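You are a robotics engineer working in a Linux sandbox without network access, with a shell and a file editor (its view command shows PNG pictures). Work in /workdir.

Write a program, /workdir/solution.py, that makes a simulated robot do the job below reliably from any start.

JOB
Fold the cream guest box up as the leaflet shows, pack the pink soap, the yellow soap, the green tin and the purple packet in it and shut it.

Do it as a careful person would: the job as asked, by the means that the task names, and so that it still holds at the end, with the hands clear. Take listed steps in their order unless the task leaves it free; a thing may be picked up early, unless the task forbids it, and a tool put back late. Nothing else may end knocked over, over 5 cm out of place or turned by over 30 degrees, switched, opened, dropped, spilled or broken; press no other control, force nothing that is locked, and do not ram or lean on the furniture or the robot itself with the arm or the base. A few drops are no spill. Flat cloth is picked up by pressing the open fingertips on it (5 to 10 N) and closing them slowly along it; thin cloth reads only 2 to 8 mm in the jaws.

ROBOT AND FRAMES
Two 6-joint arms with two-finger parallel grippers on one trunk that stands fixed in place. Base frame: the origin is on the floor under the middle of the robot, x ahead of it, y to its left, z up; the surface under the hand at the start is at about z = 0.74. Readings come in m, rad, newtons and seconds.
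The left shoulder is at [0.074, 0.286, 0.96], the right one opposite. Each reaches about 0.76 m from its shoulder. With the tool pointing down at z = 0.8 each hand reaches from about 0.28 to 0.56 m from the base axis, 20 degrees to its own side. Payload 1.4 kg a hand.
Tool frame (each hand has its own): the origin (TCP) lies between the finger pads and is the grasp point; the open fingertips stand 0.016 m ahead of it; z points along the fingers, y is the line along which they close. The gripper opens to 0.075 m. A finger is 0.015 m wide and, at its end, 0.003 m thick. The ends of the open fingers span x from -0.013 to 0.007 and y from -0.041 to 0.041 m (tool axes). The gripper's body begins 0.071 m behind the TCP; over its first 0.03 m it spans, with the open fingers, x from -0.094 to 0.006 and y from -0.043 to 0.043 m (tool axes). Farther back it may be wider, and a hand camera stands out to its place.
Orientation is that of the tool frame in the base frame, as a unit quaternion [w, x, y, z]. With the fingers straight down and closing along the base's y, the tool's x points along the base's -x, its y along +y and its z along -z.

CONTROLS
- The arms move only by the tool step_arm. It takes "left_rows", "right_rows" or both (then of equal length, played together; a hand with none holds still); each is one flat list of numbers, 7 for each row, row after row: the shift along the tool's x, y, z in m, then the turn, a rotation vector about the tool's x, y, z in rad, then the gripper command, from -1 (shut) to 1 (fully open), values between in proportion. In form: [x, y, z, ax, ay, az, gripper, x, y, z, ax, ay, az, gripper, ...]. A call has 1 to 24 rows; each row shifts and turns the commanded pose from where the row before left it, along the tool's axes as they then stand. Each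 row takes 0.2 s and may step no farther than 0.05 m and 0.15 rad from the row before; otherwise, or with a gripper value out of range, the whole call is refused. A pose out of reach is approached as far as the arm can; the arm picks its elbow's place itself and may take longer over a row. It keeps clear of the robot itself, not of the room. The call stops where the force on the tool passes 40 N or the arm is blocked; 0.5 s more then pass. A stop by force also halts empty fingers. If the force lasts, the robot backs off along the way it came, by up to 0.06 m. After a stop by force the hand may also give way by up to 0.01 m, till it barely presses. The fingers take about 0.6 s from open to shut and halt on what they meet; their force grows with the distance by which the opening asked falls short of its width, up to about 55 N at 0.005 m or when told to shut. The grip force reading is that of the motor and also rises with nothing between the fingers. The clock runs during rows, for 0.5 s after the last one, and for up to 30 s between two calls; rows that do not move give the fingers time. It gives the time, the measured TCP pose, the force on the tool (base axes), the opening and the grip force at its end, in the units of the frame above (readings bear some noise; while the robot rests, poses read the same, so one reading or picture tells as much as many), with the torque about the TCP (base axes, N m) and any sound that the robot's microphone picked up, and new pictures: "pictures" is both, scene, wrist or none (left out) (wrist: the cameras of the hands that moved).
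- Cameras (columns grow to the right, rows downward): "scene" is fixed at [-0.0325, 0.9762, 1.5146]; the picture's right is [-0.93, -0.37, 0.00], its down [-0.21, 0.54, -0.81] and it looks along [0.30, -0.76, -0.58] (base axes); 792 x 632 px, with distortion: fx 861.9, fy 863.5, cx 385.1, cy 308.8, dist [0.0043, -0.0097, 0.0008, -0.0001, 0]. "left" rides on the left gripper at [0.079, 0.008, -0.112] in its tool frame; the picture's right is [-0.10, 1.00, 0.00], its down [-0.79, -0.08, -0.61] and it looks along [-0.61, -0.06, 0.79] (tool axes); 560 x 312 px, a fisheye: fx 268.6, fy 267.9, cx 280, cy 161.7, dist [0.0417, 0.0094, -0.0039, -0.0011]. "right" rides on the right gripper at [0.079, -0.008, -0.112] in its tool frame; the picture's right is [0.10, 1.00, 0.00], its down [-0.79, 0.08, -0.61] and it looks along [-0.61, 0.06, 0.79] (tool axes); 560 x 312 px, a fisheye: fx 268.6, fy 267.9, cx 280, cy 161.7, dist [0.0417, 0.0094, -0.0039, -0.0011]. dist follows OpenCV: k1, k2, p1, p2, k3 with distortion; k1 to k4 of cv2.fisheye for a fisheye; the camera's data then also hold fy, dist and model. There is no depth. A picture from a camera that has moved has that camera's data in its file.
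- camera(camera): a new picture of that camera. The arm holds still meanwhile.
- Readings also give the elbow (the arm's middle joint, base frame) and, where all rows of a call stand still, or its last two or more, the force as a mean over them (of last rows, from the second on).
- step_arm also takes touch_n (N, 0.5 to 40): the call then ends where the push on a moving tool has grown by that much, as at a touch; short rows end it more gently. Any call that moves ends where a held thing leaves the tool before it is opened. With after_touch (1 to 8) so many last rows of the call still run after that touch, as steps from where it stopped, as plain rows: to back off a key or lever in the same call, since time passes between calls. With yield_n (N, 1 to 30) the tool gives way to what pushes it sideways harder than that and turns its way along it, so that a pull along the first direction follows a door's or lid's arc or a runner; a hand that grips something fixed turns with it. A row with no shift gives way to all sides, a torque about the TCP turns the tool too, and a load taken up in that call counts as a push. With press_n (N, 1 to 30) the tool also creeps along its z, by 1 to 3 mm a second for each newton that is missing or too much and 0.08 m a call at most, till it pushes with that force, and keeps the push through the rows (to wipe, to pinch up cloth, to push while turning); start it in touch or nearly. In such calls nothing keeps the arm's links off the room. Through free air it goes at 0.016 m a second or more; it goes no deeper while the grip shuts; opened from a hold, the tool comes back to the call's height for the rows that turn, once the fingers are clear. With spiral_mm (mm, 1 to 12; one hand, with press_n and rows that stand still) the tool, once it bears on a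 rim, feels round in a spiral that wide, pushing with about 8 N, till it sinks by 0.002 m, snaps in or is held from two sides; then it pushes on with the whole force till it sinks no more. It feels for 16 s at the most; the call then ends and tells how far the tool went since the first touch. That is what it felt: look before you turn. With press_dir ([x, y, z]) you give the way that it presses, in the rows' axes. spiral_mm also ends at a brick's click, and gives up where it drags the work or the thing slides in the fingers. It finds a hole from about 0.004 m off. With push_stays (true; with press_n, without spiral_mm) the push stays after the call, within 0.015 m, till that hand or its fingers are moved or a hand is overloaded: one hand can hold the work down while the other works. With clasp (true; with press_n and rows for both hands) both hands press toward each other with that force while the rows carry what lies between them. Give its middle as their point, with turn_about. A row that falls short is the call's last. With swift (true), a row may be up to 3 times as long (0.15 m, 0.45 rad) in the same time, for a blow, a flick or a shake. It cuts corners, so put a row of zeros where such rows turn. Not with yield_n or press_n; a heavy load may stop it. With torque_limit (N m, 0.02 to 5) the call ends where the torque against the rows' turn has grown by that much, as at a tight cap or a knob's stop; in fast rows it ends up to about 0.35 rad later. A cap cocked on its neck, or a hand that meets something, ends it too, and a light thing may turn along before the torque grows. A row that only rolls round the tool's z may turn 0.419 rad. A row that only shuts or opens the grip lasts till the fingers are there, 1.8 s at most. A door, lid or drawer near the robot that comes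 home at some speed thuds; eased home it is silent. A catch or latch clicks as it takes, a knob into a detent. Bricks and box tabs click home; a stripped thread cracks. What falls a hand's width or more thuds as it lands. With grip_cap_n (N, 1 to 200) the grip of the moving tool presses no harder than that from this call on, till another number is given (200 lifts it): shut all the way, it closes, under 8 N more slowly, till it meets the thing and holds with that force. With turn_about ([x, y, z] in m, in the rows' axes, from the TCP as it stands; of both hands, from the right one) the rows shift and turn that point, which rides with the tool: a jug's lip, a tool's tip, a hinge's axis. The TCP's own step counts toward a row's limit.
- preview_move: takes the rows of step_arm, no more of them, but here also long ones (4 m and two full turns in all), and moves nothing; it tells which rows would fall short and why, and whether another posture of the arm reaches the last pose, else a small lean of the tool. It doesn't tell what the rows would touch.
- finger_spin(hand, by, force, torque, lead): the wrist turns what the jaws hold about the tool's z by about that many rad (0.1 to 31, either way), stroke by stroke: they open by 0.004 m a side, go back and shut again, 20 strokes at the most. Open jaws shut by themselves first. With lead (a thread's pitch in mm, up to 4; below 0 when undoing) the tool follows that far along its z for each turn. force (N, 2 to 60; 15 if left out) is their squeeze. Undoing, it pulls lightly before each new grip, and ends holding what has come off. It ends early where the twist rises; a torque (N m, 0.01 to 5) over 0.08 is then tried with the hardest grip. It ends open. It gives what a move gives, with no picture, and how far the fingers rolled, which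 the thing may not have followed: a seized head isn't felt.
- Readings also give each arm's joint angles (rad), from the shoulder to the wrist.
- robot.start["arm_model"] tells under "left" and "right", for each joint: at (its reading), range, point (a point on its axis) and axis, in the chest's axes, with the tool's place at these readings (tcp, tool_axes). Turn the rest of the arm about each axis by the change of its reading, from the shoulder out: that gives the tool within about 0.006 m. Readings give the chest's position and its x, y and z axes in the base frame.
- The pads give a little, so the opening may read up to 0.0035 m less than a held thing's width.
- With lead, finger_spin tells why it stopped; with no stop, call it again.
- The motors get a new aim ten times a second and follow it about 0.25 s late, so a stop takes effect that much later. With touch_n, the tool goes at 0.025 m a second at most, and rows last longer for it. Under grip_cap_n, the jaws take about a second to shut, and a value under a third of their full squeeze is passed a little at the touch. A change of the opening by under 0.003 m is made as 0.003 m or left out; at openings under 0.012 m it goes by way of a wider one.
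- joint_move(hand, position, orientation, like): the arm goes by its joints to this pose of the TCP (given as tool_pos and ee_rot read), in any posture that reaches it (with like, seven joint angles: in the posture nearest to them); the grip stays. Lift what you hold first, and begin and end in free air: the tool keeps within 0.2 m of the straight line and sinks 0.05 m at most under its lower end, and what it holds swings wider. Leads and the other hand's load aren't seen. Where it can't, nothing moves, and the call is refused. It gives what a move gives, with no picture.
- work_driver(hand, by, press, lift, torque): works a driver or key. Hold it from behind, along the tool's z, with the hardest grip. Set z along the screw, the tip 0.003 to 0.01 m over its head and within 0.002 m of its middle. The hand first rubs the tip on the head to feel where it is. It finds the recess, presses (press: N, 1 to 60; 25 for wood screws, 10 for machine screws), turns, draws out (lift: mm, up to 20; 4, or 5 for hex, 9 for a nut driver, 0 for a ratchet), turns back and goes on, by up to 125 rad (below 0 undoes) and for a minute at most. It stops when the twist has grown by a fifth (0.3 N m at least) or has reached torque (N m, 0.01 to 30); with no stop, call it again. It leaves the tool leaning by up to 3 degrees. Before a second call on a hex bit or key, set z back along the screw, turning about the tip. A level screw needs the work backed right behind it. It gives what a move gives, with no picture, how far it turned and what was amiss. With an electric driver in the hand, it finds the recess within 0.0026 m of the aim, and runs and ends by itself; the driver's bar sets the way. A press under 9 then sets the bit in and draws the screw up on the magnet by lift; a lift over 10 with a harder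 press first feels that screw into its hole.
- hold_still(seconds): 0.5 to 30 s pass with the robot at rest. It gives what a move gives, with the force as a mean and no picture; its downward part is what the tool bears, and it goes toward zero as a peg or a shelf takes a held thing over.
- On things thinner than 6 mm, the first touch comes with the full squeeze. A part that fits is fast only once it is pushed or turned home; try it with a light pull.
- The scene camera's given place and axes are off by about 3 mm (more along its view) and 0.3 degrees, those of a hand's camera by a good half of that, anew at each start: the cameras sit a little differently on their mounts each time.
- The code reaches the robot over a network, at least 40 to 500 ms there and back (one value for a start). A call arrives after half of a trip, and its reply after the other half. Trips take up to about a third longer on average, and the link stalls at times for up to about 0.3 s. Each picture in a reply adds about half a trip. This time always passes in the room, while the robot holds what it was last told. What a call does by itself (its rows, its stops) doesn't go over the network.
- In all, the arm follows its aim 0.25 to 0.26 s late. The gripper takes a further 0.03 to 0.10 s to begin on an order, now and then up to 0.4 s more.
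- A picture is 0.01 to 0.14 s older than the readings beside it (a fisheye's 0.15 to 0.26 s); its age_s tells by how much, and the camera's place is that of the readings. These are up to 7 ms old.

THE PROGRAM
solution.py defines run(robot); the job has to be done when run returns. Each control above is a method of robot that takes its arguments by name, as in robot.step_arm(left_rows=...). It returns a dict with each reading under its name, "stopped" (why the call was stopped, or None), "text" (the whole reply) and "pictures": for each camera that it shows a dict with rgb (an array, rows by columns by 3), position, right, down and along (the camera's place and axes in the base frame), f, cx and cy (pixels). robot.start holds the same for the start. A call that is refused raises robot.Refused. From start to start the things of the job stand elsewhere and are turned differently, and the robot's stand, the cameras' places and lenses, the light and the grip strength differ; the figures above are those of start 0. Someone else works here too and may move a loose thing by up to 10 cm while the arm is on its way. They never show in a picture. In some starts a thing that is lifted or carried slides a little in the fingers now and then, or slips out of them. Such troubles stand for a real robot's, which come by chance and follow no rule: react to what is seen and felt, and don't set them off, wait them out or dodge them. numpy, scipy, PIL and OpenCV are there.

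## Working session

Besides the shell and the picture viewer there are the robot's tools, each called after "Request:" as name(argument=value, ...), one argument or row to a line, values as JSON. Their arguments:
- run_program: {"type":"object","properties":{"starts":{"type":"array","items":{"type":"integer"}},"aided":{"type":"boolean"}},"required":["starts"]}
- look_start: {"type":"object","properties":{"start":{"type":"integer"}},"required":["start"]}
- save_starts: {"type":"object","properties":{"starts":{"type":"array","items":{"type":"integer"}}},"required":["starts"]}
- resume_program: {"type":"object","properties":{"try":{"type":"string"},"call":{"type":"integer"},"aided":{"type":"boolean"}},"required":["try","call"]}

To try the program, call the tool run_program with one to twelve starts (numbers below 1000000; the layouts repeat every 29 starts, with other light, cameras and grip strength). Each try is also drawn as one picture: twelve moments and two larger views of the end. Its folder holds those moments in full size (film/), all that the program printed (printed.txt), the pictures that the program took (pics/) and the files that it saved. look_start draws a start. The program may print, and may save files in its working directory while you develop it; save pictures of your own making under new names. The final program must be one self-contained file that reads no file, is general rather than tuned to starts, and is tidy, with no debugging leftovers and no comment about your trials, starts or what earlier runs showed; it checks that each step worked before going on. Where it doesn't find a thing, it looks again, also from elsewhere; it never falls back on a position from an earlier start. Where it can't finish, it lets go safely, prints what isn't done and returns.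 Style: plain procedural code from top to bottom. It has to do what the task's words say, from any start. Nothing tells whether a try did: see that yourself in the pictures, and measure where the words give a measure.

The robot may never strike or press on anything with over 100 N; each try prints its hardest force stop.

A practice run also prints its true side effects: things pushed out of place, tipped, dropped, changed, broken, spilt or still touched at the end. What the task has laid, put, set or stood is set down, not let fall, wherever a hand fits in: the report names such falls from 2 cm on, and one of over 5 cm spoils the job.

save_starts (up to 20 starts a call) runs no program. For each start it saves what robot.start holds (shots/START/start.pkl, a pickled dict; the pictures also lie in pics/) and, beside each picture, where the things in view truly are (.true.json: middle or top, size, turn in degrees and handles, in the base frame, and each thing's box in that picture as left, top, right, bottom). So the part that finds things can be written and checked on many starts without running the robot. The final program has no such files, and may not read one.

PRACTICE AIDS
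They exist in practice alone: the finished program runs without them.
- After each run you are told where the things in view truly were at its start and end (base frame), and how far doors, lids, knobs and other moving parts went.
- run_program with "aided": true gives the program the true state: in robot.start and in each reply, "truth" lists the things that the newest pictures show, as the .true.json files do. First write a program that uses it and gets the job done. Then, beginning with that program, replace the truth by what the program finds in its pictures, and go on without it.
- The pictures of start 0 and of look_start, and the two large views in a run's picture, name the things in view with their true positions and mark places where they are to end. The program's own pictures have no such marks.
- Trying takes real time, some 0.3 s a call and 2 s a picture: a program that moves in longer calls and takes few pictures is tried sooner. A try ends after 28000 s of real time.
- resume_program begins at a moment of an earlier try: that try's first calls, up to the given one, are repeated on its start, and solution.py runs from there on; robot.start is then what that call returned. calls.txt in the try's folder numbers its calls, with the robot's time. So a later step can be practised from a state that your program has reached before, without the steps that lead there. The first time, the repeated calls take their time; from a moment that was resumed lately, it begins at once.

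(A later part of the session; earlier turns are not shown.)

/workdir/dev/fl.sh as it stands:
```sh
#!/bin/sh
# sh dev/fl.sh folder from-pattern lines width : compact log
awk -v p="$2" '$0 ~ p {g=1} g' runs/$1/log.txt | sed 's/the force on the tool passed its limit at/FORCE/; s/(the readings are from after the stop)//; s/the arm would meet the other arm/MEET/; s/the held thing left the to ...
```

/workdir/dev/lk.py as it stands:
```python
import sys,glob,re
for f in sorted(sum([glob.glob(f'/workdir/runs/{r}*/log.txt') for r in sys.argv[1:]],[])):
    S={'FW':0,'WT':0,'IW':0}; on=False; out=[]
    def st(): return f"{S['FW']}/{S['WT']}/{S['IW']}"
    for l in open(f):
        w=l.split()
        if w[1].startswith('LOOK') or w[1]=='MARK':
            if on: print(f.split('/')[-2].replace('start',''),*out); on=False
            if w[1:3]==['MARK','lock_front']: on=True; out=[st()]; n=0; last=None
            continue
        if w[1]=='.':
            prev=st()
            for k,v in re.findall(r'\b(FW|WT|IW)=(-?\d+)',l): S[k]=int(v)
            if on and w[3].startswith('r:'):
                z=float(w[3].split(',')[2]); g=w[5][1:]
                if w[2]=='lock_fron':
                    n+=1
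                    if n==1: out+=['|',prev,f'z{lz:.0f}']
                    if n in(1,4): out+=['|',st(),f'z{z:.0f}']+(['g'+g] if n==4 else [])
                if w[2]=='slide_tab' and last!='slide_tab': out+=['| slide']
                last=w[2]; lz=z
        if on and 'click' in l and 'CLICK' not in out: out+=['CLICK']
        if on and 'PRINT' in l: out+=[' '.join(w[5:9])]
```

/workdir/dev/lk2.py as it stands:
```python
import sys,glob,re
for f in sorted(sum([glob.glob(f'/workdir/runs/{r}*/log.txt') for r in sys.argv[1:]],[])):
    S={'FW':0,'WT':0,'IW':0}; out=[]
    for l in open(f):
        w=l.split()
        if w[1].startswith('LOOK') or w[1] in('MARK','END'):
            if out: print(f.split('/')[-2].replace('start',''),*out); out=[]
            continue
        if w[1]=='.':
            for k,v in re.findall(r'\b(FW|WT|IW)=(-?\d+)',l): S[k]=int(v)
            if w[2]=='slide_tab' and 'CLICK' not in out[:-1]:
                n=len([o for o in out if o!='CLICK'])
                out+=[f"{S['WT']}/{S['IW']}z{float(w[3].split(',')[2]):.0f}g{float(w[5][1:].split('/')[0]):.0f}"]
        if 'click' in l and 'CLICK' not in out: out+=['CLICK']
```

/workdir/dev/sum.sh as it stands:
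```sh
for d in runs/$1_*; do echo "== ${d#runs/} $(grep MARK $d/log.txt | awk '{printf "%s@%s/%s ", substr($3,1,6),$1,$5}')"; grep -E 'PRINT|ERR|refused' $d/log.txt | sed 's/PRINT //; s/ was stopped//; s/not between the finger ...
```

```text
truly, at the end (base frame, m): cream guest box middle [0.373, 0.096, 0.741], turned -6.0 degrees; cream guest box inside top [0.373, 0.098, 0.743], turned -6.0 degrees; cherry wood tray middle [0.38, -0.189, 0.746], turned -16.0 degrees; cream guest box back wall middle [0.38, 0.164, 0.761], turned to 87.0 degrees (shut 90.0, open 0.0); cream guest box wall top middle [0.366, 0.033, 0.78], turned to 94.9 degrees (shut 90.0, open 0.0); cream guest box front wall middle [0.366, 0.03, 0.761], turned to 89.3 degrees (shut 90.0, open 0.0); cream guest box left front ear middle [0.304, 0.04, 0.761], turned to 89.5 degrees (shut 90.0, open 0.0); cream guest box inner wall middle [0.366, 0.037, 0.761], turned to 84.1 degrees (shut 90.0, open 0.0); cream guest box left lid wing middle [0.292, 0.11, 0.763], turned to 92.0 degrees (shut 90.0, open 0.0); cream guest box left side middle [0.286, 0.105, 0.761], turned to 89.7 degrees (shut 90.0, open 0.0); cream guest box lid middle [0.373, 0.103, 0.777], turned to 96.1 degrees (shut 90.0, open 0.0); cream guest box right lid wing middle [0.454, 0.093, 0.763], turned to 91.8 degrees (shut 90.0, open 0.0); cream guest box right side middle [0.459, 0.087, 0.761], turned to 89.7 degrees (shut 90.0, open 0.0); muddy handkerchief middle [0.097, -0.582, 0.761], its own corners [[0.217, -0.502, 0.761], [0.024, -0.462, 0.761], [-0.017, -0.657, 0.761], [0.176, -0.697, 0.761]], 100% lying open; damp guest towel middle [0.452, -0.622, 0.775], its own corners [[0.543, -0.591, 0.763], [0.444, -0.536, 0.763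], [0.294, -0.714, 0.763], [0.549, -0.728, 0.764]], 49% lying open
truly, parts that move: cream guest box right side turns from 90 (shut) to 0 (open) degrees: 0 at the start, 0 to 145.7 on the way, 89.7 at the end; cream guest box right back ear turns from 90 (shut) to 0 (open) degrees: 0 at the start, -22.3 to 146.4 on the way, 90.1 at the end; cream guest box right front ear turns from 90 (shut) to 0 (open) degrees: -0 at the start, -21.8 to 146.8 on the way, 89.5 at the end; cream guest box right lid wing turns from 90 (shut) to 0 (open) degrees: 0 at the start, -0.5 to 154.8 on the way, 91.8 at the end; cream guest box lid flap turns from 90 (shut) to 0 (open) degrees: 0 at the start, -18.3 to 98.1 on the way, 83.2 at the end; cream guest box back wall turns from 90 (shut) to 0 (open) degrees: -0 at the start, -0.2 to 90.7 on the way, 87 at the end; cream guest box front wall turns from 90 (shut) to 0 (open) degrees: -0 at the start, -1.9 to 90.4 on the way, 89.3 at the end; cream guest box lid turns from 90 (shut) to 0 (open) degrees: 0 at the start, 0 to 96.1 on the way, 96.1 at the end

start 170: the program ran to its end; ended at 1360 s after 760 calls; force stops 0; side effects: none; picture: runs/081_start170/film.png
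truly, at the start (base frame, m): cream guest box middle [0.477, 0.159, 0.741], turned -62.0 degrees; pink soap middle [0.549, -0.231, 0.756], turned 69.0 degrees; cream guest box inside top [0.479, 0.16, 0.743], turned -62.0 degrees; yellow soap middle [0.58, -0.152, 0.756], turned 69.0 degrees; green tin middle [0.478, -0.203, 0.755], turned 69.0 degrees; purple packet middle [0.509, -0.125, 0.756], turned 69.0 degrees; cream guest box inner wall middle [0.361, 0.096, 0.741], turned to 0.0 degrees (shut 90.0, open 0.0); cream guest box wall top middle [0.381, 0.107, 0.741], turned to -0.0 degrees (shut 90.0, open 0.0); muddy handkerchief middle [0.147, -0.632, 0.761], its own corners [[0.267, -0.552, 0.761], [0.074, -0.512, 0.761], [0.033, -0.707, 0.761], [0.226, -0.747, 0.761]], 100% lying open; cream guest box front wall middle [0.401, 0.118, 0.741], turned to -0.0 degrees (shut 90.0, open 0.0); cream guest box left front ear middle [0.35, 0.21, 0.741], turned to -0.0 degrees (shut 90.0, open 0.0); cream guest box right front ear middle [0.451, 0.024, 0.741], turned to -0.0 degrees (shut 90.0, open 0.0); cream guest box left side middle [0.427, 0.252, 0.741], turned to 0.0 degrees (shut 90.0, open 0.0); cream guest box right side middle [0.528, 0.065, 0.741], turned to 0.0 degrees (shut 90.0, open 0.0); damp guest towel middle [0.502, -0.672, 0.775], its own corners [[0.593, -0.641, 0.763], [0.494, -0.586, 0.763], [0.344, -0.764, 0.763], [0.599, -0.778, 0.764]], 49% lying open; cream guest box back wall middle [0.553, 0.2, 0.741], turned to -0.0 degrees (shut 90.0, open 0.0)
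truly, at the end (base frame, m): cream guest box middle [0.383, 0.089, 0.741], turned -7.0 degrees; cream guest box inside top [0.384, 0.09, 0.743], turned -7.0 degrees; cherry wood tray middle [0.529, -0.178, 0.746], turned 69.0 degrees; cream guest box wall top middle [0.375, 0.026, 0.78], turned to 94.9 degrees (shut 90.0, open 0.0); cream guest box front wall middle [0.375, 0.022, 0.761], turned to 89.3 degrees (shut 90.0, open 0.0); cream guest box left front ear middle [0.314, 0.034, 0.761], turned to 89.5 degrees (shut 90.0, open 0.0); cream guest box back wall middle [0.392, 0.156, 0.761], turned to 87.0 degrees (shut 90.0, open 0.0); cream guest box inner wall middle [0.376, 0.029, 0.761], turned to 84.0 degrees (shut 90.0, open 0.0); cream guest box left lid wing middle [0.303, 0.104, 0.763], turned to 91.6 degrees (shut 90.0, open 0.0); cream guest box left side middle [0.298, 0.1, 0.761], turned to 89.8 degrees (shut 90.0, open 0.0); cream guest box lid middle [0.384, 0.096, 0.777], turned to 96.1 degrees (shut 90.0, open 0.0); cream guest box right side middle [0.469, 0.078, 0.761], turned to 89.7 degrees (shut 90.0, open 0.0); cream guest box right lid wing middle [0.465, 0.083, 0.763], turned to 91.4 degrees (shut 90.0, open 0.0); muddy handkerchief middle [0.147, -0.632, 0.761], its own corners [[0.267, -0.552, 0.761], [0.074, -0.512, 0.761], [0.033, -0.707, 0.761], [0.226, -0.747, 0.761]], 100% lying open
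truly, parts that move: cream guest box inner wall turns from 90 (shut) to 0 (open) degrees: 0 at the start, -2.6 to 110.8 on the way, 84 at the end; cream guest box wall top turns from 90 (shut) to 0 (open) degrees: -0 at the start, -0.1 to 98.7 on the way, 94.9 at the end; cream guest box front wall turns from 90 (shut) to 0 (open) degrees: -0 at the start, -2.6 to 90.7 on the way, 89.3 at the end; cream guest box left front ear turns from 90 (shut) to 0 (open) degrees: -0 at the start, -11.9 to 147.2 on the way, 89.5 at the end; cream guest box right front ear turns from 90 (shut) to 0 (open) degrees: -0 at the start, -22.8 to 147.3 on the way, 89.5 at the end; cream guest box left side turns from 90 (shut) to 0 (open) degrees: 0 at the start, 0 to 141.8 on the way, 89.8 at the end; cream guest box right side turns from 90 (shut) to 0 (open) degrees: 0 at the start, 0 to 146 on the way, 89.7 at the end; cream guest box back wall turns from 90 (shut) to 0 (open) degrees: -0 at the start, -0.7 to 90.7 on the way, 87 at the end

start 217: the program ran to its end; ended at 1303 s after 744 calls; force stops 0; side effects: none; picture: runs/081_start217/film.png
truly, at the start (base frame, m): cream guest box middle [0.366, 0.147, 0.741], turned 31.0 degrees; pink soap middle [0.307, -0.222, 0.756], turned 52.0 degrees; cream guest box inside top [0.365, 0.148, 0.743], turned 31.0 degrees; yellow soap middle [0.359, -0.156, 0.756], turned 52.0 degrees; green tin middle [0.248, -0.175, 0.755], turned 52.0 degrees; purple packet middle [0.3, -0.109, 0.756], turned 52.0 degrees; cherry wood tray middle [0.303, -0.166, 0.746], turned 52.0 degrees; cream guest box left side middle [0.275, 0.092, 0.741], turned to 0.0 degrees (shut 90.0, open 0.0); cream guest box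 left front ear middle [0.321, 0.017, 0.741], turned to -0.0 degrees (shut 90.0, open 0.0); cream guest box left back ear middle [0.231, 0.165, 0.741], turned to 0.0 degrees (shut 90.0, open 0.0); cream guest box front wall middle [0.411, 0.073, 0.741], turned to -0.0 degrees (shut 90.0, open 0.0); cream guest box back wall middle [0.322, 0.221, 0.741], turned to -0.0 degrees (shut 90.0, open 0.0); cream guest box wall top middle [0.423, 0.053, 0.741], turned to -0.0 degrees (shut 90.0, open 0.0); cream guest box inner wall middle [0.434, 0.034, 0.741], turned to 0.0 degrees (shut 90.0, open 0.0); cream guest box left lid wing middle [0.196, 0.242, 0.741], turned to 0.0 degrees (shut 90.0, open 0.0); cream guest box lid middle [0.28, 0.29, 0.741], turned to 0.0 degrees (shut 90.0, open 0.0)
truly, at the end (base frame, m): cream guest box middle [0.382, 0.082, 0.741], turned 0.0 degrees; cream guest box inside top [0.382, 0.084, 0.743], turned 0.0 degrees; cherry wood tray middle [0.303, -0.166, 0.746], turned 52.0 degrees; cream guest box wall top middle [0.382, 0.019, 0.78], turned to 95.0 degrees (shut 90.0, open 0.0); cream guest box left front ear middle [0.32, 0.019, 0.761], turned to 89.5 degrees (shut 90.0, open 0.0); cream guest box front wall middle [0.382, 0.015, 0.761], turned to 89.3 degrees (shut 90.0, open 0.0); cream guest box inner wall middle [0.382, 0.022, 0.761], turned to 84.0 degrees (shut 90.0, open 0.0); cream guest box back wall middle [0.382, 0.15, 0.761], turned to 87.0 degrees (shut 90.0, open 0.0); cream guest box left side middle [0.295, 0.082, 0.761], turned to 90.3 degrees (shut 90.0, open 0.0); cream guest box left lid wing middle [0.3, 0.087, 0.763], turned to 92.1 degrees (shut 90.0, open 0.0); cream guest box lid middle [0.382, 0.089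, 0.777], turned to 96.1 degrees (shut 90.0, open 0.0); damp guest towel middle [0.352, -0.622, 0.775], its own corners [[0.443, -0.591, 0.763], [0.344, -0.536, 0.763], [0.194, -0.714, 0.763], [0.449, -0.728, 0.764]], 49% lying open; cream guest box right side middle [0.468, 0.082, 0.761], turned to 89.7 degrees (shut 90.0, open 0.0)
truly, parts that move: cream guest box left side turns from 90 (shut) to 0 (open) degrees: 0 at the start, 0 to 141.4 on the way, 90.3 at the end; cream guest box left front ear turns from 90 (shut) to 0 (open) degrees: -0 at the start, -10.9 to 146.1 on the way, 89.5 at the end; cream guest box left back ear turns from 90 (shut) to 0 (open) degrees: 0 at the start, -11.3 to 146 on the way, 89.3 at the end; cream guest box front wall turns from 90 (shut) to 0 (open) degrees: -0 at the start, -3.2 to 90.3 on the way, 89.3 at the end; cream guest box back wall turns from 90 (shut) to 0 (open) degrees: -0 at the start, -0.3 to 90.7 on the way, 87 at the end; cream guest box wall top turns from 90 (shut) to 0 (open) degrees: -0 at the start, -0.1 to 97.5 on the way, 95 at the end; cream guest box inner wall turns from 90 (shut) to 0 (open) degrees: 0 at the start, -1.4 to 111 on the way, 84 at the end; cream guest box left lid wing turns from 90 (shut) to 0 (open) degrees: 0 at the start, -0.9 to 155.1 on the way, 92.1 at the end

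start 221: the program ran to its end; ended at 1314 s after 753 calls; force stops 0; side effects: none; picture: runs/081_start221/film.png
truly, at the start (base frame, m): cream guest box middle [0.404, 0.163, 0.741], turned -18.0 degrees; pink soap middle [0.381, -0.235, 0.756], turned 46.0 degrees; cream guest box inside top [0.405, 0.165, 0.743], turned -18.0 degrees; yellow soap middle [0.439, -0.175, 0.756], turned 46.0 degrees; green tin middle [0.326, -0.183, 0.755], turned 46.0 degrees; purple packet middle [0.384, -0.122, 0.756], turned 46.0 degrees; cream guest box front wall middle [0.378, 0.081, 0.741], turned to -0.0 degrees (shut 90.0, open 0.0); cream guest box left front ear middle [0.277, 0.113, 0.741], turned to -0.0 degrees (shut 90.0, open 0.0); cream guest box wall top middle [0.371, 0.059, 0.741], turned to -0.0 degrees (shut 90.0, open 0.0); cream guest box inner wall middle [0.364, 0.038, 0.741], turned to 0.0 degrees (shut 90.0, open 0.0); cream guest box left side middle [0.303, 0.196, 0.741], turned to 0.0 degrees (shut 90.0, open 0.0); cherry wood tray middle [0.383, -0.179, 0.746], turned 46.0 degrees; cream guest box right front ear middle [0.478, 0.047, 0.741], turned to -0.0 degrees (shut 90.0, open 0.0); cream guest box right side middle [0.505, 0.13, 0.741], turned to 0.0 degrees (shut 90.0, open 0.0); cream guest box left back ear middle [0.33, 0.277, 0.741], turned to 0.0 degrees (shut 90.0, open 0.0); cream guest box back wall middle [0.431, 0.245, 0.741], turned to -0.0 degrees (shut 90.0, open 0.0)
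truly, at the end (base frame, m): cream guest box middle [0.369, 0.092, 0.741], turned -4.0 degrees; cream guest box inside top [0.369, 0.094, 0.743], turned -4.0 degrees; cherry wood tray middle [0.383, -0.179, 0.746], turned 46.0 degrees; cream guest box back wall middle [0.375, 0.16, 0.761], turned to 87.0 degrees (shut 90.0, open 0.0); cream guest box wall top middle [0.364, 0.029, 0.78], turned to 95.0 degrees (shut 90.0, open 0.0); cream guest box front wall middle [0.364, 0.026, 0.761], turned to 89.3 degrees (shut 90.0, open 0.0); cream guest box left front ear middle [0.302, 0.034, 0.761], turned to 89.5 degrees (shut 90.0, open 0.0); cream guest box inner wall middle [0.365, 0.033, 0.761], turned to 84.0 degrees (shut 90.0, open 0.0); cream guest box left lid wing middle [0.289, 0.104, 0.763], turned to 92.2 degrees (shut 90.0, open 0.0); cream guest box left side middle [0.283, 0.099, 0.761], turned to 90.2 degrees (shut 90.0, open 0.0); cream guest box lid middle [0.37, 0.099, 0.777], turned to 96.1 degrees (shut 90.0, open 0.0); damp guest towel middle [0.402, -0.622, 0.775], its own corners [[0.493, -0.591, 0.763], [0.394, -0.536, 0.763], [0.244, -0.714, 0.763], [0.499, -0.728, 0.764]], 49% lying open; cream guest box right side middle [0.456, 0.086, 0.761], turned to 89.8 degrees (shut 90.0, open 0.0); muddy handkerchief middle [0.047, -0.582, 0.761], its own corners [[0.167, -0.502, 0.761], [-0.026, -0.462, 0.761], [-0.067, -0.657, 0.761], [0.126, -0.697, 0.761]], 100% lying open
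truly, parts that move: cream guest box front wall turns from 90 (shut) to 0 (open) degrees: -0 at the start, -0.9 to 90 on the way, 89.3 at the end; cream guest box left front ear turns from 90 (shut) to 0 (open) degrees: -0 at the start, -10.2 to 145.7 on the way, 89.5 at the end; cream guest box wall top turns from 90 (shut) to 0 (open) degrees: -0 at the start, -0.1 to 97.8 on the way, 95 at the end; cream guest box inner wall turns from 90 (shut) to 0 (open) degrees: 0 at the start, -1.1 to 110.4 on the way, 84 at the end; cream guest box left side turns from 90 (shut) to 0 (open) degrees: 0 at the start, 0 to 141 on the way, 90.2 at the end; cream guest box right front ear turns from 90 (shut) to 0 (open) degrees: -0 at the start, -30.3 to 147 on the way, 89.5 at the end; cream guest box right side turns from 90 (shut) to 0 (open) degrees: 0 at the start, 0 to 148.8 on the way, 89.8 at the end; cream guest box left back ear turns from 90 (shut) to 0 (open) degrees: 0 at the start, -10.6 to 146.6 on the way, 89.3 at the end

start 227: the program ran to its end; ended at 1456 s after 724 calls; force stops 0; side effects: none; picture: runs/081_start227/film.png
truly, at the start (base frame, m): cream guest box middle [0.401, 0.2, 0.741], turned 27.0 degrees; pink soap middle [0.499, -0.138, 0.756], turned 137.0 degrees; cream guest box inside top [0.4, 0.202, 0.743], turned 27.0 degrees; yellow soap middle [0.437, -0.08, 0.756], turned 137.0 degrees; green tin middle [0.447, -0.193, 0.755], turned 137.0 degrees; purple packet middle [0.385, -0.136, 0.756], turned 137.0 degrees; cream guest box left side middle [0.306, 0.152, 0.741], turned to 0.0 degrees (shut 90.0, open 0.0); cream guest box left front ear middle [0.347, 0.074, 0.741], turned to -0.0 degrees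 (shut 90.0, open 0.0); cream guest box left back ear middle [0.268, 0.228, 0.741], turned to 0.0 degrees (shut 90.0, open 0.0); cream guest box front wall middle [0.44, 0.124, 0.741], turned to -0.0 degrees (shut 90.0, open 0.0); cream guest box wall top middle [0.451, 0.103, 0.741], turned to -0.0 degrees (shut 90.0, open 0.0); cream guest box inner wall middle [0.461, 0.083, 0.741], turned to 0.0 degrees (shut 90.0, open 0.0); cream guest box back wall middle [0.361, 0.277, 0.741], turned to -0.0 degrees (shut 90.0, open 0.0); cherry wood tray middle [0.442, -0.137, 0.746], turned 137.0 degrees; cream guest box left lid wing middle [0.237, 0.307, 0.741], turned to 0.0 degrees (shut 90.0, open 0.0); cream guest box right side middle [0.495, 0.249, 0.741], turned to 0.0 degrees (shut 90.0, open 0.0)
truly, at the end (base frame, m): cream guest box middle [0.366, 0.107, 0.741], turned -4.0 degrees; cream guest box inside top [0.366, 0.109, 0.743], turned -4.0 degrees; cherry wood tray middle [0.442, -0.137, 0.746], turned 137.0 degrees; cream guest box back wall middle [0.371, 0.175, 0.761], turned to 87.0 degrees (shut 90.0, open 0.0); cream guest box left lid wing middle [0.285, 0.118, 0.763], turned to 91.7 degrees (shut 90.0, open 0.0); cream guest box wall top middle [0.362, 0.044, 0.78], turned to 94.9 degrees (shut 90.0, open 0.0); cream guest box lid middle [0.367, 0.114, 0.777], turned to 96.1 degrees (shut 90.0, open 0.0); cream guest box left side middle [0.28, 0.113, 0.761], turned to 90.0 degrees (shut 90.0, open 0.0); cream guest box front wall middle [0.362, 0.04, 0.761], turned to 89.3 degrees (shut 90.0, open 0.0); cream guest box left front ear middle [0.3, 0.048, 0.761], turned to 89.5 degrees (shut 90.0, open 0.0); cream guest box inner wall middle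 [0.362, 0.047, 0.761], turned to 84.0 degrees (shut 90.0, open 0.0); cream guest box right lid wing middle [0.448, 0.107, 0.763], turned to 91.0 degrees (shut 90.0, open 0.0); damp guest towel middle [0.402, -0.622, 0.775], its own corners [[0.494, -0.591, 0.763], [0.394, -0.536, 0.763], [0.244, -0.714, 0.763], [0.499, -0.728, 0.764]], 49% lying open; cream guest box right side middle [0.453, 0.101, 0.761], turned to 89.7 degrees (shut 90.0, open 0.0); muddy handkerchief middle [0.048, -0.582, 0.761], its own corners [[0.167, -0.502, 0.761], [-0.026, -0.462, 0.761], [-0.067, -0.657, 0.761], [0.126, -0.696, 0.761]], 100% lying open
truly, parts that move: cream guest box left side turns from 90 (shut) to 0 (open) degrees: 0 at the start, 0 to 141.4 on the way, 90 at the end; cream guest box left front ear turns from 90 (shut) to 0 (open) degrees: -0 at the start, -11.1 to 146.7 on the way, 89.5 at the end; cream guest box left back ear turns from 90 (shut) to 0 (open) degrees: 0 at the start, -11.4 to 146.2 on the way, 89.3 at the end; cream guest box front wall turns from 90 (shut) to 0 (open) degrees: -0 at the start, -2 to 90.6 on the way, 89.3 at the end; cream guest box wall top turns from 90 (shut) to 0 (open) degrees: -0 at the start, -0.2 to 95.2 on the way, 94.9 at the end; cream guest box inner wall turns from 90 (shut) to 0 (open) degrees: 0 at the start, -5 to 110.6 on the way, 84 at the end; cream guest box back wall turns from 90 (shut) to 0 (open) degrees: -0 at the start, -0.3 to 90.7 on the way, 87 at the end; cream guest box left lid wing turns from 90 (shut) to 0 (open) degrees: 0 at the start, -4.3 to 154.8 on the way, 91.7 at the end

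start 229: the program ran to its end; ended at 1338 s after 709 calls; force stops 0; side effects: none; picture: runs/081_start229/film.png
truly, at the start (base frame, m): cream guest box middle [0.461, 0.06, 0.741], turned 4.0 degrees; pink soap middle [0.365, -0.309, 0.756], turned 40.0 degrees; cream guest box inside top [0.46, 0.061, 0.743], turned 4.0 degrees; yellow soap middle [0.429, -0.255, 0.756], turned 40.0 degrees; green tin middle [0.316, -0.251, 0.755], turned 40.0 degrees; purple packet middle [0.38, -0.197, 0.756], turned 40.0 degrees; cream guest box left side middle [0.355, 0.053, 0.741], turned to 0.0 degrees (shut 90.0, open 0.0); cream guest box left front ear middle [0.361, -0.035, 0.741], turned to -0.0 degrees (shut 90.0, open 0.0); cream guest box left back ear middle [0.349, 0.138, 0.741], turned to 0.0 degrees (shut 90.0, open 0.0); cherry wood tray middle [0.372, -0.253, 0.746], turned 40.0 degrees; cream guest box left lid wing middle [0.353, 0.223, 0.741], turned to 0.0 degrees (shut 90.0, open 0.0); cream guest box front wall middle [0.466, -0.026, 0.741], turned to -0.0 degrees (shut 90.0, open 0.0); cream guest box wall top middle [0.468, -0.049, 0.741], turned to -0.0 degrees (shut 90.0, open 0.0); cream guest box back wall middle [0.455, 0.146, 0.741], turned to -0.0 degrees (shut 90.0, open 0.0); cream guest box inner wall middle [0.469, -0.072, 0.741], turned to 0.0 degrees (shut 90.0, open 0.0); cream guest box lid middle [0.45, 0.227, 0.741], turned to 0.0 degrees (shut 90.0, open 0.0)
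truly, at the end (base frame, m): cream guest box middle [0.374, 0.082, 0.741], turned -10.0 degrees; cream guest box inside top [0.374, 0.084, 0.743], turned -10.0 degrees; cherry wood tray middle [0.372, -0.253, 0.746], turned 40.0 degrees; cream guest box wall top middle [0.362, 0.019, 0.78], turned to 94.9 degrees (shut 90.0, open 0.0); cream guest box left back ear middle [0.322, 0.156, 0.761], turned to 89.3 degrees (shut 90.0, open 0.0); cream guest box front wall middle [0.362, 0.016, 0.761], turned to 89.3 degrees (shut 90.0, open 0.0); cream guest box inner wall middle [0.363, 0.023, 0.761], turned to 84.0 degrees (shut 90.0, open 0.0); cream guest box left front ear middle [0.301, 0.031, 0.761], turned to 89.5 degrees (shut 90.0, open 0.0); cream guest box back wall middle [0.386, 0.149, 0.761], turned to 87.0 degrees (shut 90.0, open 0.0); cream guest box left lid wing middle [0.294, 0.102, 0.763], turned to 92.0 degrees (shut 90.0, open 0.0); cream guest box left side middle [0.289, 0.097, 0.761], turned to 90.1 degrees (shut 90.0, open 0.0); cream guest box lid middle [0.375, 0.089, 0.777], turned to 96.1 degrees (shut 90.0, open 0.0); cream guest box right side middle [0.459, 0.067, 0.761], turned to 89.7 degrees (shut 90.0, open 0.0)
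truly, parts that move: cream guest box left side turns from 90 (shut) to 0 (open) degrees: 0 at the start, 0 to 141.6 on the way, 90.1 at the end; cream guest box left front ear turns from 90 (shut) to 0 (open) degrees: -0 at the start, -11.4 to 147.3 on the way, 89.5 at the end; cream guest box left back ear turns from 90 (shut) to 0 (open) degrees: 0 at the start, -11.7 to 146.4 on the way, 89.3 at the end; cream guest box left lid wing turns from 90 (shut) to 0 (open) degrees: 0 at the start, 0 to 155.2 on the way, 92 at the end; cream guest box front wall turns from 90 (shut) to 0 (open) degrees: -0 at the start, -2 to 89.9 on the way, 89.3 at the end; cream guest box wall top turns from 90 (shut) to 0 (open) degrees: -0 at the start, -0.1 to 98.3 on the way, 94.9 at the end; cream guest box back wall turns from 90 (shut) to 0 (open) degrees: -0 at the start, -0.3 to 90.7 on the way, 87 at the end; cream guest box inner wall turns from 90 (shut) to 0 (open) degrees: 0 at the start, -2.3 to 109.5 on the way, 84 at the end

start 208: the program ran to its end; ended at 1562 s after 785 calls; force stops 0; side effects: none; picture: runs/081_start208/film.png
truly, at the start (base frame, m): cream guest box middle [0.485, 0.198, 0.741], turned -7.0 degrees; pink soap middle [0.438, -0.264, 0.756], turned 48.0 degrees; cream guest box inside top [0.485, 0.199, 0.743], turned -7.0 degrees; yellow soap middle [0.494, -0.202, 0.756], turned 48.0 degrees; green tin middle [0.381, -0.213, 0.755], turned 48.0 degrees; purple packet middle [0.438, -0.151, 0.756], turned 48.0 degrees; cherry wood tray middle [0.438, -0.208, 0.746], turned 48.0 degrees; cream guest box left front ear middle [0.368, 0.124, 0.741], turned to -0.0 degrees (shut 90.0, open 0.0); cream guest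 box left side middle [0.379, 0.211, 0.741], turned to 0.0 degrees (shut 90.0, open 0.0); cream guest box inner wall middle [0.468, 0.067, 0.741], turned to 0.0 degrees (shut 90.0, open 0.0); cream guest box wall top middle [0.471, 0.089, 0.741], turned to -0.0 degrees (shut 90.0, open 0.0); cream guest box front wall middle [0.474, 0.112, 0.741], turned to -0.0 degrees (shut 90.0, open 0.0); cream guest box left back ear middle [0.39, 0.296, 0.741], turned to 0.0 degrees (shut 90.0, open 0.0); cream guest box right front ear middle [0.579, 0.098, 0.741], turned to -0.0 degrees (shut 90.0, open 0.0); cream guest box back wall middle [0.495, 0.283, 0.741], turned to -0.0 degrees (shut 90.0, open 0.0); cream guest box right side middle [0.59, 0.184, 0.741], turned to 0.0 degrees (shut 90.0, open 0.0)
truly, at the end (base frame, m): cream guest box middle [0.385, 0.072, 0.741], turned -6.0 degrees; cream guest box inside top [0.385, 0.073, 0.743], turned -6.0 degrees; cherry wood tray middle [0.438, -0.208, 0.746], turned 48.0 degrees; cream guest box wall top middle [0.378, 0.008, 0.78], turned to 94.9 degrees (shut 90.0, open 0.0); cream guest box front wall middle [0.377, 0.005, 0.761], turned to 89.3 degrees (shut 90.0, open 0.0); cream guest box left front ear middle [0.316, 0.015, 0.761], turned to 89.5 degrees (shut 90.0, open 0.0); cream guest box inner wall middle [0.378, 0.012, 0.761], turned to 84.0 degrees (shut 90.0, open 0.0); cream guest box back wall middle [0.392, 0.139, 0.761], turned to 87.0 degrees (shut 90.0, open 0.0); cream guest box lid middle [0.385, 0.079, 0.777], turned to 96.1 degrees (shut 90.0, open 0.0); cream guest box left side middle [0.299, 0.081, 0.761], turned to 90.0 degrees (shut 90.0, open 0.0); cream guest box left lid wing middle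 [0.304, 0.086, 0.763], turned to 92.0 degrees (shut 90.0, open 0.0); cream guest box right side middle [0.471, 0.062, 0.761], turned to 89.7 degrees (shut 90.0, open 0.0); muddy handkerchief middle [0.147, -0.582, 0.761], its own corners [[0.267, -0.502, 0.761], [0.074, -0.462, 0.761], [0.033, -0.657, 0.761], [0.226, -0.697, 0.761]], 100% lying open; damp guest towel middle [0.502, -0.622, 0.775], its own corners [[0.593, -0.591, 0.763], [0.494, -0.536, 0.763], [0.344, -0.714, 0.763], [0.599, -0.728, 0.764]], 49% lying open
truly, parts that move: cream guest box left front ear turns from 90 (shut) to 0 (open) degrees: -0 at the start, -6.9 to 147 on the way, 89.5 at the end; cream guest box left side turns from 90 (shut) to 0 (open) degrees: 0 at the start, 0 to 139.5 on the way, 90 at the end; cream guest box inner wall turns from 90 (shut) to 0 (open) degrees: 0 at the start, 0 to 110.4 on the way, 84 at the end; cream guest box wall top turns from 90 (shut) to 0 (open) degrees: -0 at the start, -0.1 to 98.6 on the way, 94.9 at the end; cream guest box front wall turns from 90 (shut) to 0 (open) degrees: -0 at the start, -1.6 to 90.8 on the way, 89.3 at the end; cream guest box left back ear turns from 90 (shut) to 0 (open) degrees: 0 at the start, -7.3 to 146.5 on the way, 89.3 at the end; cream guest box right front ear turns from 90 (shut) to 0 (open) degrees: -0 at the start, -19.3 to 146.5 on the way, 89.5 at the end; cream guest box back wall turns from 90 (shut) to 0 (open) degrees: -0 at the start, -0.3 to 90.7 on the way, 87 at the end
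```

```bash
cd /workdir; cp -r src src_081; sh dev/sum.sh 081 120 12 | sed 's/ fold_s.*//' | grep -v "is folded, packed"; python3 dev/lk.py 081; python3 dev/lk2.py 081
```

```text
== 081_start170
      1 324 turn_up: the right side is nbf
== 081_start178
      1 190 turn_up: stopped in row 4 (left hand): the force on the tool passed its limit at 40 N (the readings are from after t
      1 711 lock_front: stopped in row 2 (left hand): the force on the tool passed its limit at 40 N (the readings are from afte
      1 871 lock_front: stopped in row 9 (right hand): the force on the tool passed its limit at 40 N (the readings are from aft
== 081_start180
      1 751 lock_front: stopped in row 7 (right hand): the force on the tool passed its limit at 41 N (the readings are from aft
== 081_start184
== 081_start187
      1 611 lock_front: stopped in row 8 (right hand): the force on the tool passed its limit at 40 N (the readings are from aft
      1 642 lock_front: stopped in row 3 (left hand): the force on the tool passed its limit at 40 N (the readings are from afte
      1 646 the right hand is caught: stopped in row 9 (left hand): the force on the tool passed its limit at 40 N (the readings
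== 081_start189
      1 710 lock_front: stopped in row 9 (right hand): the force on the tool passed its limit at 40 N (the readings are from aft
== 081_start190
== 081_start208
      1 199 turn_up: the left side is nbf
      1 386 turn_up: the right side is nbf
      1 1296 pack: the pink soap has been moved
== 081_start217
== 081_start221
      1 1124 pack: the yellow soap has been moved
== 081_start227
== 081_start229
081_170 33/38/4 | 91/98/55 z14 | 88/96/48 z5 | 89/70/106 z6 g14.3/0 | slide CLICK
081_178 35/38/2 | 88/98/58 z14 | 88/96/48 z3 | 89/73/97 z4 g15.3/11 | slide stopped in row 2
081_178 51/57/62 | 91/69/77 z15 | 86/67/77 z3 | 88/72/100 z4 g14.3/5 | slide stopped in row 9
081_178 52/56/63 | 90/68/77 z15 | 86/65/77 z3 | 88/72/100 z3 g14.3/9 | slide CLICK
081_180 34/40/2 | 88/96/61 z14 | 88/96/51 z3 | 88/75/94 z4 g16.1/15 | slide stopped in row 7
081_184 34/38/5 | 87/98/59 z17 | 87/95/49 z3 | 90/70/108 z4 g14.1/0 | slide CLICK
081_187 33/36/9 | 88/97/60 z8 | 88/94/48 z3 | 88/74/96 z3 g15.4/11 | slide stopped in row 8
081_187 90/70/108 | 88/68/80 z13 | 86/64/77 z2 stopped in row 3 is caught: stopped in
081_187 52/44/63 | 90/65/77 z17 | 86/63/77 z2 | 89/70/103 z3 g13.2/3 | slide CLICK
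081_189 34/37/8 | 88/98/58 z14 | 88/96/47 z4 | 88/72/100 z5 g14.4/3 | slide stopped in row 9
081_189 90/70/108 | 90/67/78 z16 | 86/65/76 z4 | 89/72/100 z4 g14.0/4 | slide CLICK
081_190 34/37/2 | 90/98/55 z12 | 88/95/48 z2 | 90/75/93 z3 g16.4/20 | slide CLICK
081_208 32/37/9 | 91/98/48 z19 | 88/95/46 z4 | 89/71/105 z5 g14.4/0 | slide CLICK
081_217 30/39/4 | 88/98/59 z6 | 88/95/48 z2 | 88/75/95 z2 g15.7/10 | slide CLICK
081_221 31/37/6 | 88/98/54 z14 | 88/96/46 z9 | 88/70/106 z4 g14.5/0 | slide CLICK
081_227 35/39/2 | 87/95/63 z16 | 87/95/51 z3 | 89/74/96 z3 g15.5/10 | slide CLICK
081_229 34/38/5 | 88/98/58 z13 | 88/96/47 z4 | 88/73/98 z4 g14.6/8 | slide CLICK
081_170 70/106z12g14 70/106z18g14 70/111z19g9 CLICK 81/100z17g9
081_178 73/97z4g15 73/99z5g15
081_178 72/100z3g14 72/98z18g14 72/101z18g12 69/111z18g9 72/101z10g14 72/101z9g14 72/101z13g14 70/106z13g11 70/106z4g11 70/106z4g11 70/106z3g14 70/100z15g14 70/100z15g14 70/104z15g12
081_178 71/103z6g13 71/103z10g13 71/107z11g10 71/107z9g10 71/107z9g10 71/104z3g15 71/102z7g14 71/99z15g14 71/103z15g12 71/110z15g9 72/100z11g14 72/100z11g14 72/100z12g14 70/110z12g8 70/110z12g8 70/110z12g8 70/105z3g14 70/105z15g14 70/105z15g14 70/110z15g9 CLICK 82/99z3g9
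081_180 74/97z4g15 74/97z6g14 74/97z5g15 70/110z5g9 70/107z8g14 70/102z8g14 70/100z13g14 70/104z12g12 70/110z12g9 73/98z12g14 73/98z12g14 73/98z12g14 70/110z12g9 70/110z12g9 70/110z12g9 70/108z4g14 70/103z6g14 71/100z15g14 70/107z15g11
081_180 CLICK
081_184 70/101z13g15 72/101z15g13 70/110z15g9 70/110z14g9 70/110z14g9 70/104z5g14 70/104z15g14 70/100z15g14 70/107z15g10 70/107z7g11 70/107z7g10 70/101z5g15 70/103z6g13 70/104z11g13 70/110z11g9 72/108z10g9 72/108z10g9 70/108z4g14 70/102z8g14 72/100z14g14 70/103z14g12 70/110z14g9 70/101z15g13 70/101z15g13 70/101z14g13 70/110z15g9 CLICK 80/100z7g9
081_187 74/98z2g15 74/95z17g14 74/98z17g13 69/111z17g9 72/100z16g12 72/100z16g12 72/100z17g12 70/107z16g10 70/107z10g10 70/107z9g10 70/107z2g14 70/104z6g12 70/104z8g12 70/107z10g11 70/107z3g11 70/107z2g11 70/107z3g14 70/101z8g14 72/98z14g14 70/104z14g12
081_187 70/103z3g13 70/100z18g13 69/111z18g9 80/101z18g9 CLICK 80/101z17g9
081_189 72/100z5g14 72/100z8g14 70/108z8g10 70/108z7g10 70/108z6g10 71/101z4g14 71/101z9g13 71/103z10g13 70/110z10g9 70/110z11g9 70/110z10g9 70/106z4g14 70/106z12g14 70/106z15g14 70/106z16g12
081_189 72/100z4g14 72/100z9g14 70/110z10g9 70/110z10g9 72/108z10g9 74/105z4g14 74/105z13g14 74/105z17g14 76/105z16g9 CLICK 80/101z17g9
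081_190 71/104z14g14 71/104z14g14 71/110z14g9 CLICK 80/100z12g9
081_208 71/105z16g14 71/105z16g14 71/110z16g9 79/101z14g9 CLICK 79/101z14g9
081_217 75/96z3g15 74/96z6g15 74/96z4g15 71/110z4g9 71/103z6g14 71/101z6g14 71/99z15g14 71/103z15g12 69/111z15g9 69/101z10g15 71/101z10g13 71/101z10g13 71/110z11g9 73/107z9g9 73/107z10g9 77/101z5g14 77/101z19g14 77/101z17g14 77/101z17g9 CLICK 83/98z1g9
081_221 70/106z16g14 70/106z16g14 70/110z16g9 CLICK 80/100z14g9
081_227 74/96z4g15 74/97z6g15 74/97z4g15 71/109z4g9 71/108z4g14 71/102z6g15 71/104z10g12 71/110z11g9 71/110z12g9 71/110z12g9 71/105z3g14 71/102z4g14 71/100z15g14 71/103z15g12 71/111z15g9 72/100z11g14 72/100z11g14 72/100z14g14 69/108z14g10 CLICK 80/100z4g9
081_229 73/98z5g15 73/98z7g14 73/98z6g14 71/110z6g9 76/103z6g15 76/103z12g15 76/103z17g15 76/103z17g9 CLICK 80/100z13g9
```

```bash
cd /workdir && for d in runs/081_*; do echo "$d $(awk '/MARK fold_back_wall/{g=1} /MARK pack_things/{g=0} g' $d/log.txt | grep -E 'LOOK' | grep -oE '(BW|lw|rw|fl)=-?[0-9]+(\(-?[0-9]+\))?' | tr '\n' ' ' | sed 's/BW=//g; s/=//g')"; done | cut -c10-250; grep -E "OOR|refused" runs/081_*/log.txt | sed 's/runs.081_start//; s/.log.txt//' | cut -c1-150 | head -20
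```

```text
start170 fl3(0) fl20(17) 38(47) fl10(2) 38(44) 45(44) lw3(0) fl10(2) 46(45) lw69(69) 45(43) lw69(68) fl10(-1) 47(46) lw92 fl10(-3) 43(43) rw3(0) 46(45) rw89(93) 45(45) fl-7(-3) 36(42) fl42(56) 
start178 fl2(0) fl21(19) 29(47) fl-1(1) 29(45) 44(45) lw1(0) 47(47) lw69 45(45) lw69(70) 46(46) lw94 44(43) rw1(0) 45(45) rw88(92) 42(43) fl-13(-3) 34(42) fl46(57) 
start180 fl-1(0) fl19(19) 48(47) fl1(1) 44(44) lw0(0) 46(45) lw69(70) 46(44) lw68(70) 48(46) lw95 43(44) rw1(0) 47(47) rw87(89) 46(46) fl-6(-3) 43(43) fl57(56) 
start184 fl1(0) fl18(18) 47(47) fl1(2) 44(44) lw2(0) 42(44) lw71 43(43) lw71(71) 48(46) lw92 45(44) rw-1(0) 44(46) rw90(93) 44(45) fl-6(-3) 42(43) fl56(56) 
start187 fl1(0) fl19(18) 48(47) fl-3(-1) 45(45) lw2(0) 47(46) lw69 fl-3(3) 45(45) lw69 fl-3(3) 45(45) lw92 44(43) rw2(0) 48(47) rw80(88) 48(47) rw82(88) 41(47) rw88(92) 43(45) fl-9(-3) 36(43) fl53(56) 
start189 fl0(0) fl19(19) 46(47) fl0(2) 44(44) lw3(0) 46(46) lw70 45(45) lw70 45(45) lw92 43(43) rw2(0) 45(47) rw86(90) 42(44) fl-9(-3) 42(43) fl57(57) 
start190 fl1 fl20(18) 48(47) fl-5(1) 44(44) lw-0(0) fl-5(1) 44(45) lw69 fl-5(3) 43(44) lw69 fl-5(3) 45(46) lw93 44(43) rw1(0) 47(46) rw91(92) 43(44) fl-5(-3) 41(41) fl57(56) 
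start208 fl1(-0) fl20(18) 48(47) fl-2(1) 44(44) lw2(0) 48(46) lw68 47(45) lw68(69) 46(44) lw91 44(43) rw1(0) 45(46) rw92(93) 43(44) fl-16(-3) 44(44) fl55(57) 
start217 fl-1(0) fl14(18) 46(47) fl-8(3) fl-8(3) 43(43) lw-1(0) fl-8(3) 44(45) lw69(69) 45(44) lw71 45(44) lw96(93) 42(42) rw1(0) 45(46) rw86(91) 43(45) fl2(-3) 42(43) fl60(57) 
start221 fl3(0) fl19(18) 48(47) fl-2(2) 44(44) lw3(0) 47(46) lw69(69) 46(45) lw73(69) 46(46) lw97(93) 30(43) rw14(0) 31(44) rw85(93) 31(43) 41(43) fl-5(-3) 42(43) fl56(58) 
start227 fl2(0) fl20(19) 46(47) fl-5(1) 44(45) lw-5(0) fl-5(1) 47(47) lw69 44(45) lw69(69) 45(46) lw96 41(44) rw0(0) 43(45) rw91(92) 41(43) fl-23(-3) 39(43) fl42(56) 
start229 fl1 fl20(18) 48(47) fl-3(-0) 43(45) lw-0(0) 45(46) lw72 fl-3(2) 44(44) lw68(69) fl-3(2) 44(44) lw96 43(42) rw1(0) 50(46) rw93(91) 50(44) 41(44) fl-24(-3) 41(43) fl45(57) 
180:202    !! s ["left hand OOR: row 8 (row 8: the arm would meet the robot's body; short by 0.005 m and 0.035 rad)"]
```

```bash
cd /workdir && sh dev/fl.sh 081_start189 'MARK lock_front' 44 120 | tail -n 37; echo; sh dev/fl.sh 081_start180 '^74[0-9] ' 14 120; echo;  sh dev/fl.sh 081_start178 '^70[0-9] ' 10 120
```

```text
665 . lock_fron r:-13.4,-54.0,3.5 F1,1,1 g32.0/1  WT=96 IW=47
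665    !! s ['row 3 (right hand): LEFT']
671 . lock_fron r:-12.7,-57.1,3.2 F0,3,2 g25.2/2  WT=93 IW=62
672 . lock_fron r:-12.9,-58.7,3.7 F-1,-2,3 g20.5/17  WT=87 IW=74
672    !! s ['row 3 (right hand): LEFT']
677 . lock_fron r:-12.3,-64.4,4.6 F1,1,4 g14.4/3  WT=72 IW=100
679 . slide_tab r:-12.1,-65.0,4.7 F0,-0,-4 g14.4/3  
680 . slide_tab r:-12.3,-65.1,8.0 F2,1,-4 g14.4/2  
683 . slide_tab r:-12.3,-66.5,7.8 F1,1,-0 g10.4/8  FW=90 WT=70 IW=108
685 . slide_tab r:-12.7,-65.5,6.7 F1,0,11 g10.4/7 box1,-3,1 
686 . slide_tab r:-12.8,-65.8,6.2 F-1,-2,10 g10.4/6 box1,-3,1 
688 . slide_tab r:-13.1,-65.0,4.1 F-2,-3,-0 g14.4/0 box1,-3,1 WT=71 IW=101
690 . slide_tab r:-12.5,-65.5,9.0 F0,0,-3 g13.3/6 box1,-3,1 
692 . slide_tab r:-12.9,-65.7,9.7 F0,-1,-5 g13.0/4 box1,-3,1 IW=103
694 . slide_tab r:-12.4,-67.4,10.0 F1,0,1 g8.6/38  WT=70 IW=110
697 . slide_tab r:-13.1,-66.0,10.8 F-0,0,16 g8.6/38  
698 . slide_tab r:-13.1,-66.2,10.2 F-2,-1,12 g8.6/38  
700 . slide_tab r:-12.3,-68.1,3.9 F-1,0,3 g13.7/0 box1,-3,1 IW=106
702 . slide_tab r:-13.3,-65.7,12.4 F1,-0,-2 g13.7/0 box1,-3,1 
703 . slide_tab r:-13.3,-65.8,14.7 F0,-0,-1 g13.7/0 box1,-3,1 
705 . slide_tab r:-12.4,-66.0,16.5 F-0,-1,2 g11.9/8 box1,-3,1 
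705    !! s ['row 9 (right hand): FORCE 40 N ']
710 PRINT lock_front was stopped: row 9 (right hand): FORCE 40 N 
713 . let_go r:-27.6,-62.9,53.2 F1,1,-3 g23.0/0  IW=108
716 LOOK27 379,146,3 e-1.1,0.3,0.1 516/0.57/5  FW=50(52) WT=43(54) IW=74(64)
716 MARK lock_front call 382
728 . push_fron r:-9.7,-70.8,25.3 F0,-4,-2 g72.0/2  FW=86 WT=53 IW=62
733 . push_fron r:-9.7,-68.3,15.9 F-0,-2,4 g28.8/1  FW=90 WT=67 IW=78
735 . lock_fron r:-12.1,-53.6,3.7 F0,2,1 g32.4/3  FW=86 WT=65 IW=76
736 . lock_fron r:-12.8,-56.6,3.1 F-1,-1,2 g25.6/9  FW=87 WT=60 IW=92
736    !! s ['row 2 (right hand): LEFT']
742 . lock_fron r:-12.6,-62.9,3.7 F0,0,4 g20.2/0  WT=72 IW=96
744 . lock_fron r:-12.6,-63.0,3.9 F-1,-1,3 g14.0/4  FW=89 IW=100
745 . slide_tab r:-12.5,-63.7,4.2 F-0,1,-3 g14.0/3  
747 . slide_tab r:-12.8,-64.0,9.4 F1,1,-4 g14.0/3  
749 . slide_tab r:-12.8,-66.0,9.9 F-0,-1,1 g9.0/14  WT=70 IW=110
752 . slide_tab r:-13.0,-65.3,10.2 F-0,-0,12 g9.0/15  

741 . slide_tab r:-15.3,-65.8,3.7 F-2,-2,3 g13.9/0  IW=108
742 . slide_tab r:-15.1,-63.2,6.1 F-0,1,-2 g14.1/1  IW=103
744 . slide_tab r:-15.3,-63.5,14.8 F1,2,-2 g14.3/2  WT=71 IW=100
747 . slide_tab r:-15.3,-64.3,14.8 F0,0,0 g10.8/7  WT=70 IW=107
747    !! s ['row 7 (right hand): FORCE 41 N ']
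751 PRINT lock_front was stopped: row 7 (right hand): FORCE 41 N 
754 . let_go r:-31.3,-61.6,54.1 F0,1,-2 g23.1/0  WT=76 IW=103
758 LOOK28 380,144,1 e-3.3,0.3,0.7 557/0.66/9  (90) FW=95(89) WT=108(76) IW=77(103)
766    !! s ['heard: click, click']
769 . press_wal r:-11.5,-60.4,43.0 F0,-1,17 g0.0/36 box-3,0,1 WT=83 IW=96
772 . press_wal r:-10.5,-62.0,85.0 F-1,-1,0 g0.0/36 box-3,0,1 
775 . unpin l:-32.1,16.8,6.1 F0,-0,6 g13.9/0 box-3,0,1 
778 . unpin l:-30.0,22.4,19.4 F-0,-0,-1 g16.1/0 box-3,0,1 
785 LOOK29 378,145,1 e-1.2,-0.1,0.4 567/0.76/99 

701 . lock_fron r:-14.1,-56.6,3.6 F-1,1,1 g25.5/2  IW=60
702 . lock_fron r:-14.1,-57.5,3.3 F-1,-3,5 g21.8/25  WT=92 IW=67
704 . lock_fron r:-13.9,-61.3,3.6 F-1,-0,4 g15.3/11  FW=89 WT=73 IW=97
706 . slide_tab r:-13.8,-62.4,3.5 F-1,-0,-6 g15.0/9  
708 . slide_tab r:-13.9,-62.5,5.1 F1,2,-9 g14.6/7  IW=99
708    !! s ['row 2 (left hand): FORCE 40 N ']
711 PRINT lock_front was stopped: row 2 (left hand): FORCE 40 N 
713 . let_go r:-30.0,-67.4,50.6 F-1,-2,0 g23.1/0  WT=70 IW=108
736 LOOK29 384,143,2 e0.5,0.9,-0.0 356/0.41/5 368/0.42/1 425/0.62/12  FW=88(90) WT=86(70) IW=94(106)
748 . press_wal r:-12.6,-60.2,44.8 F1,-1,20 g0.0/44  IW=106
```

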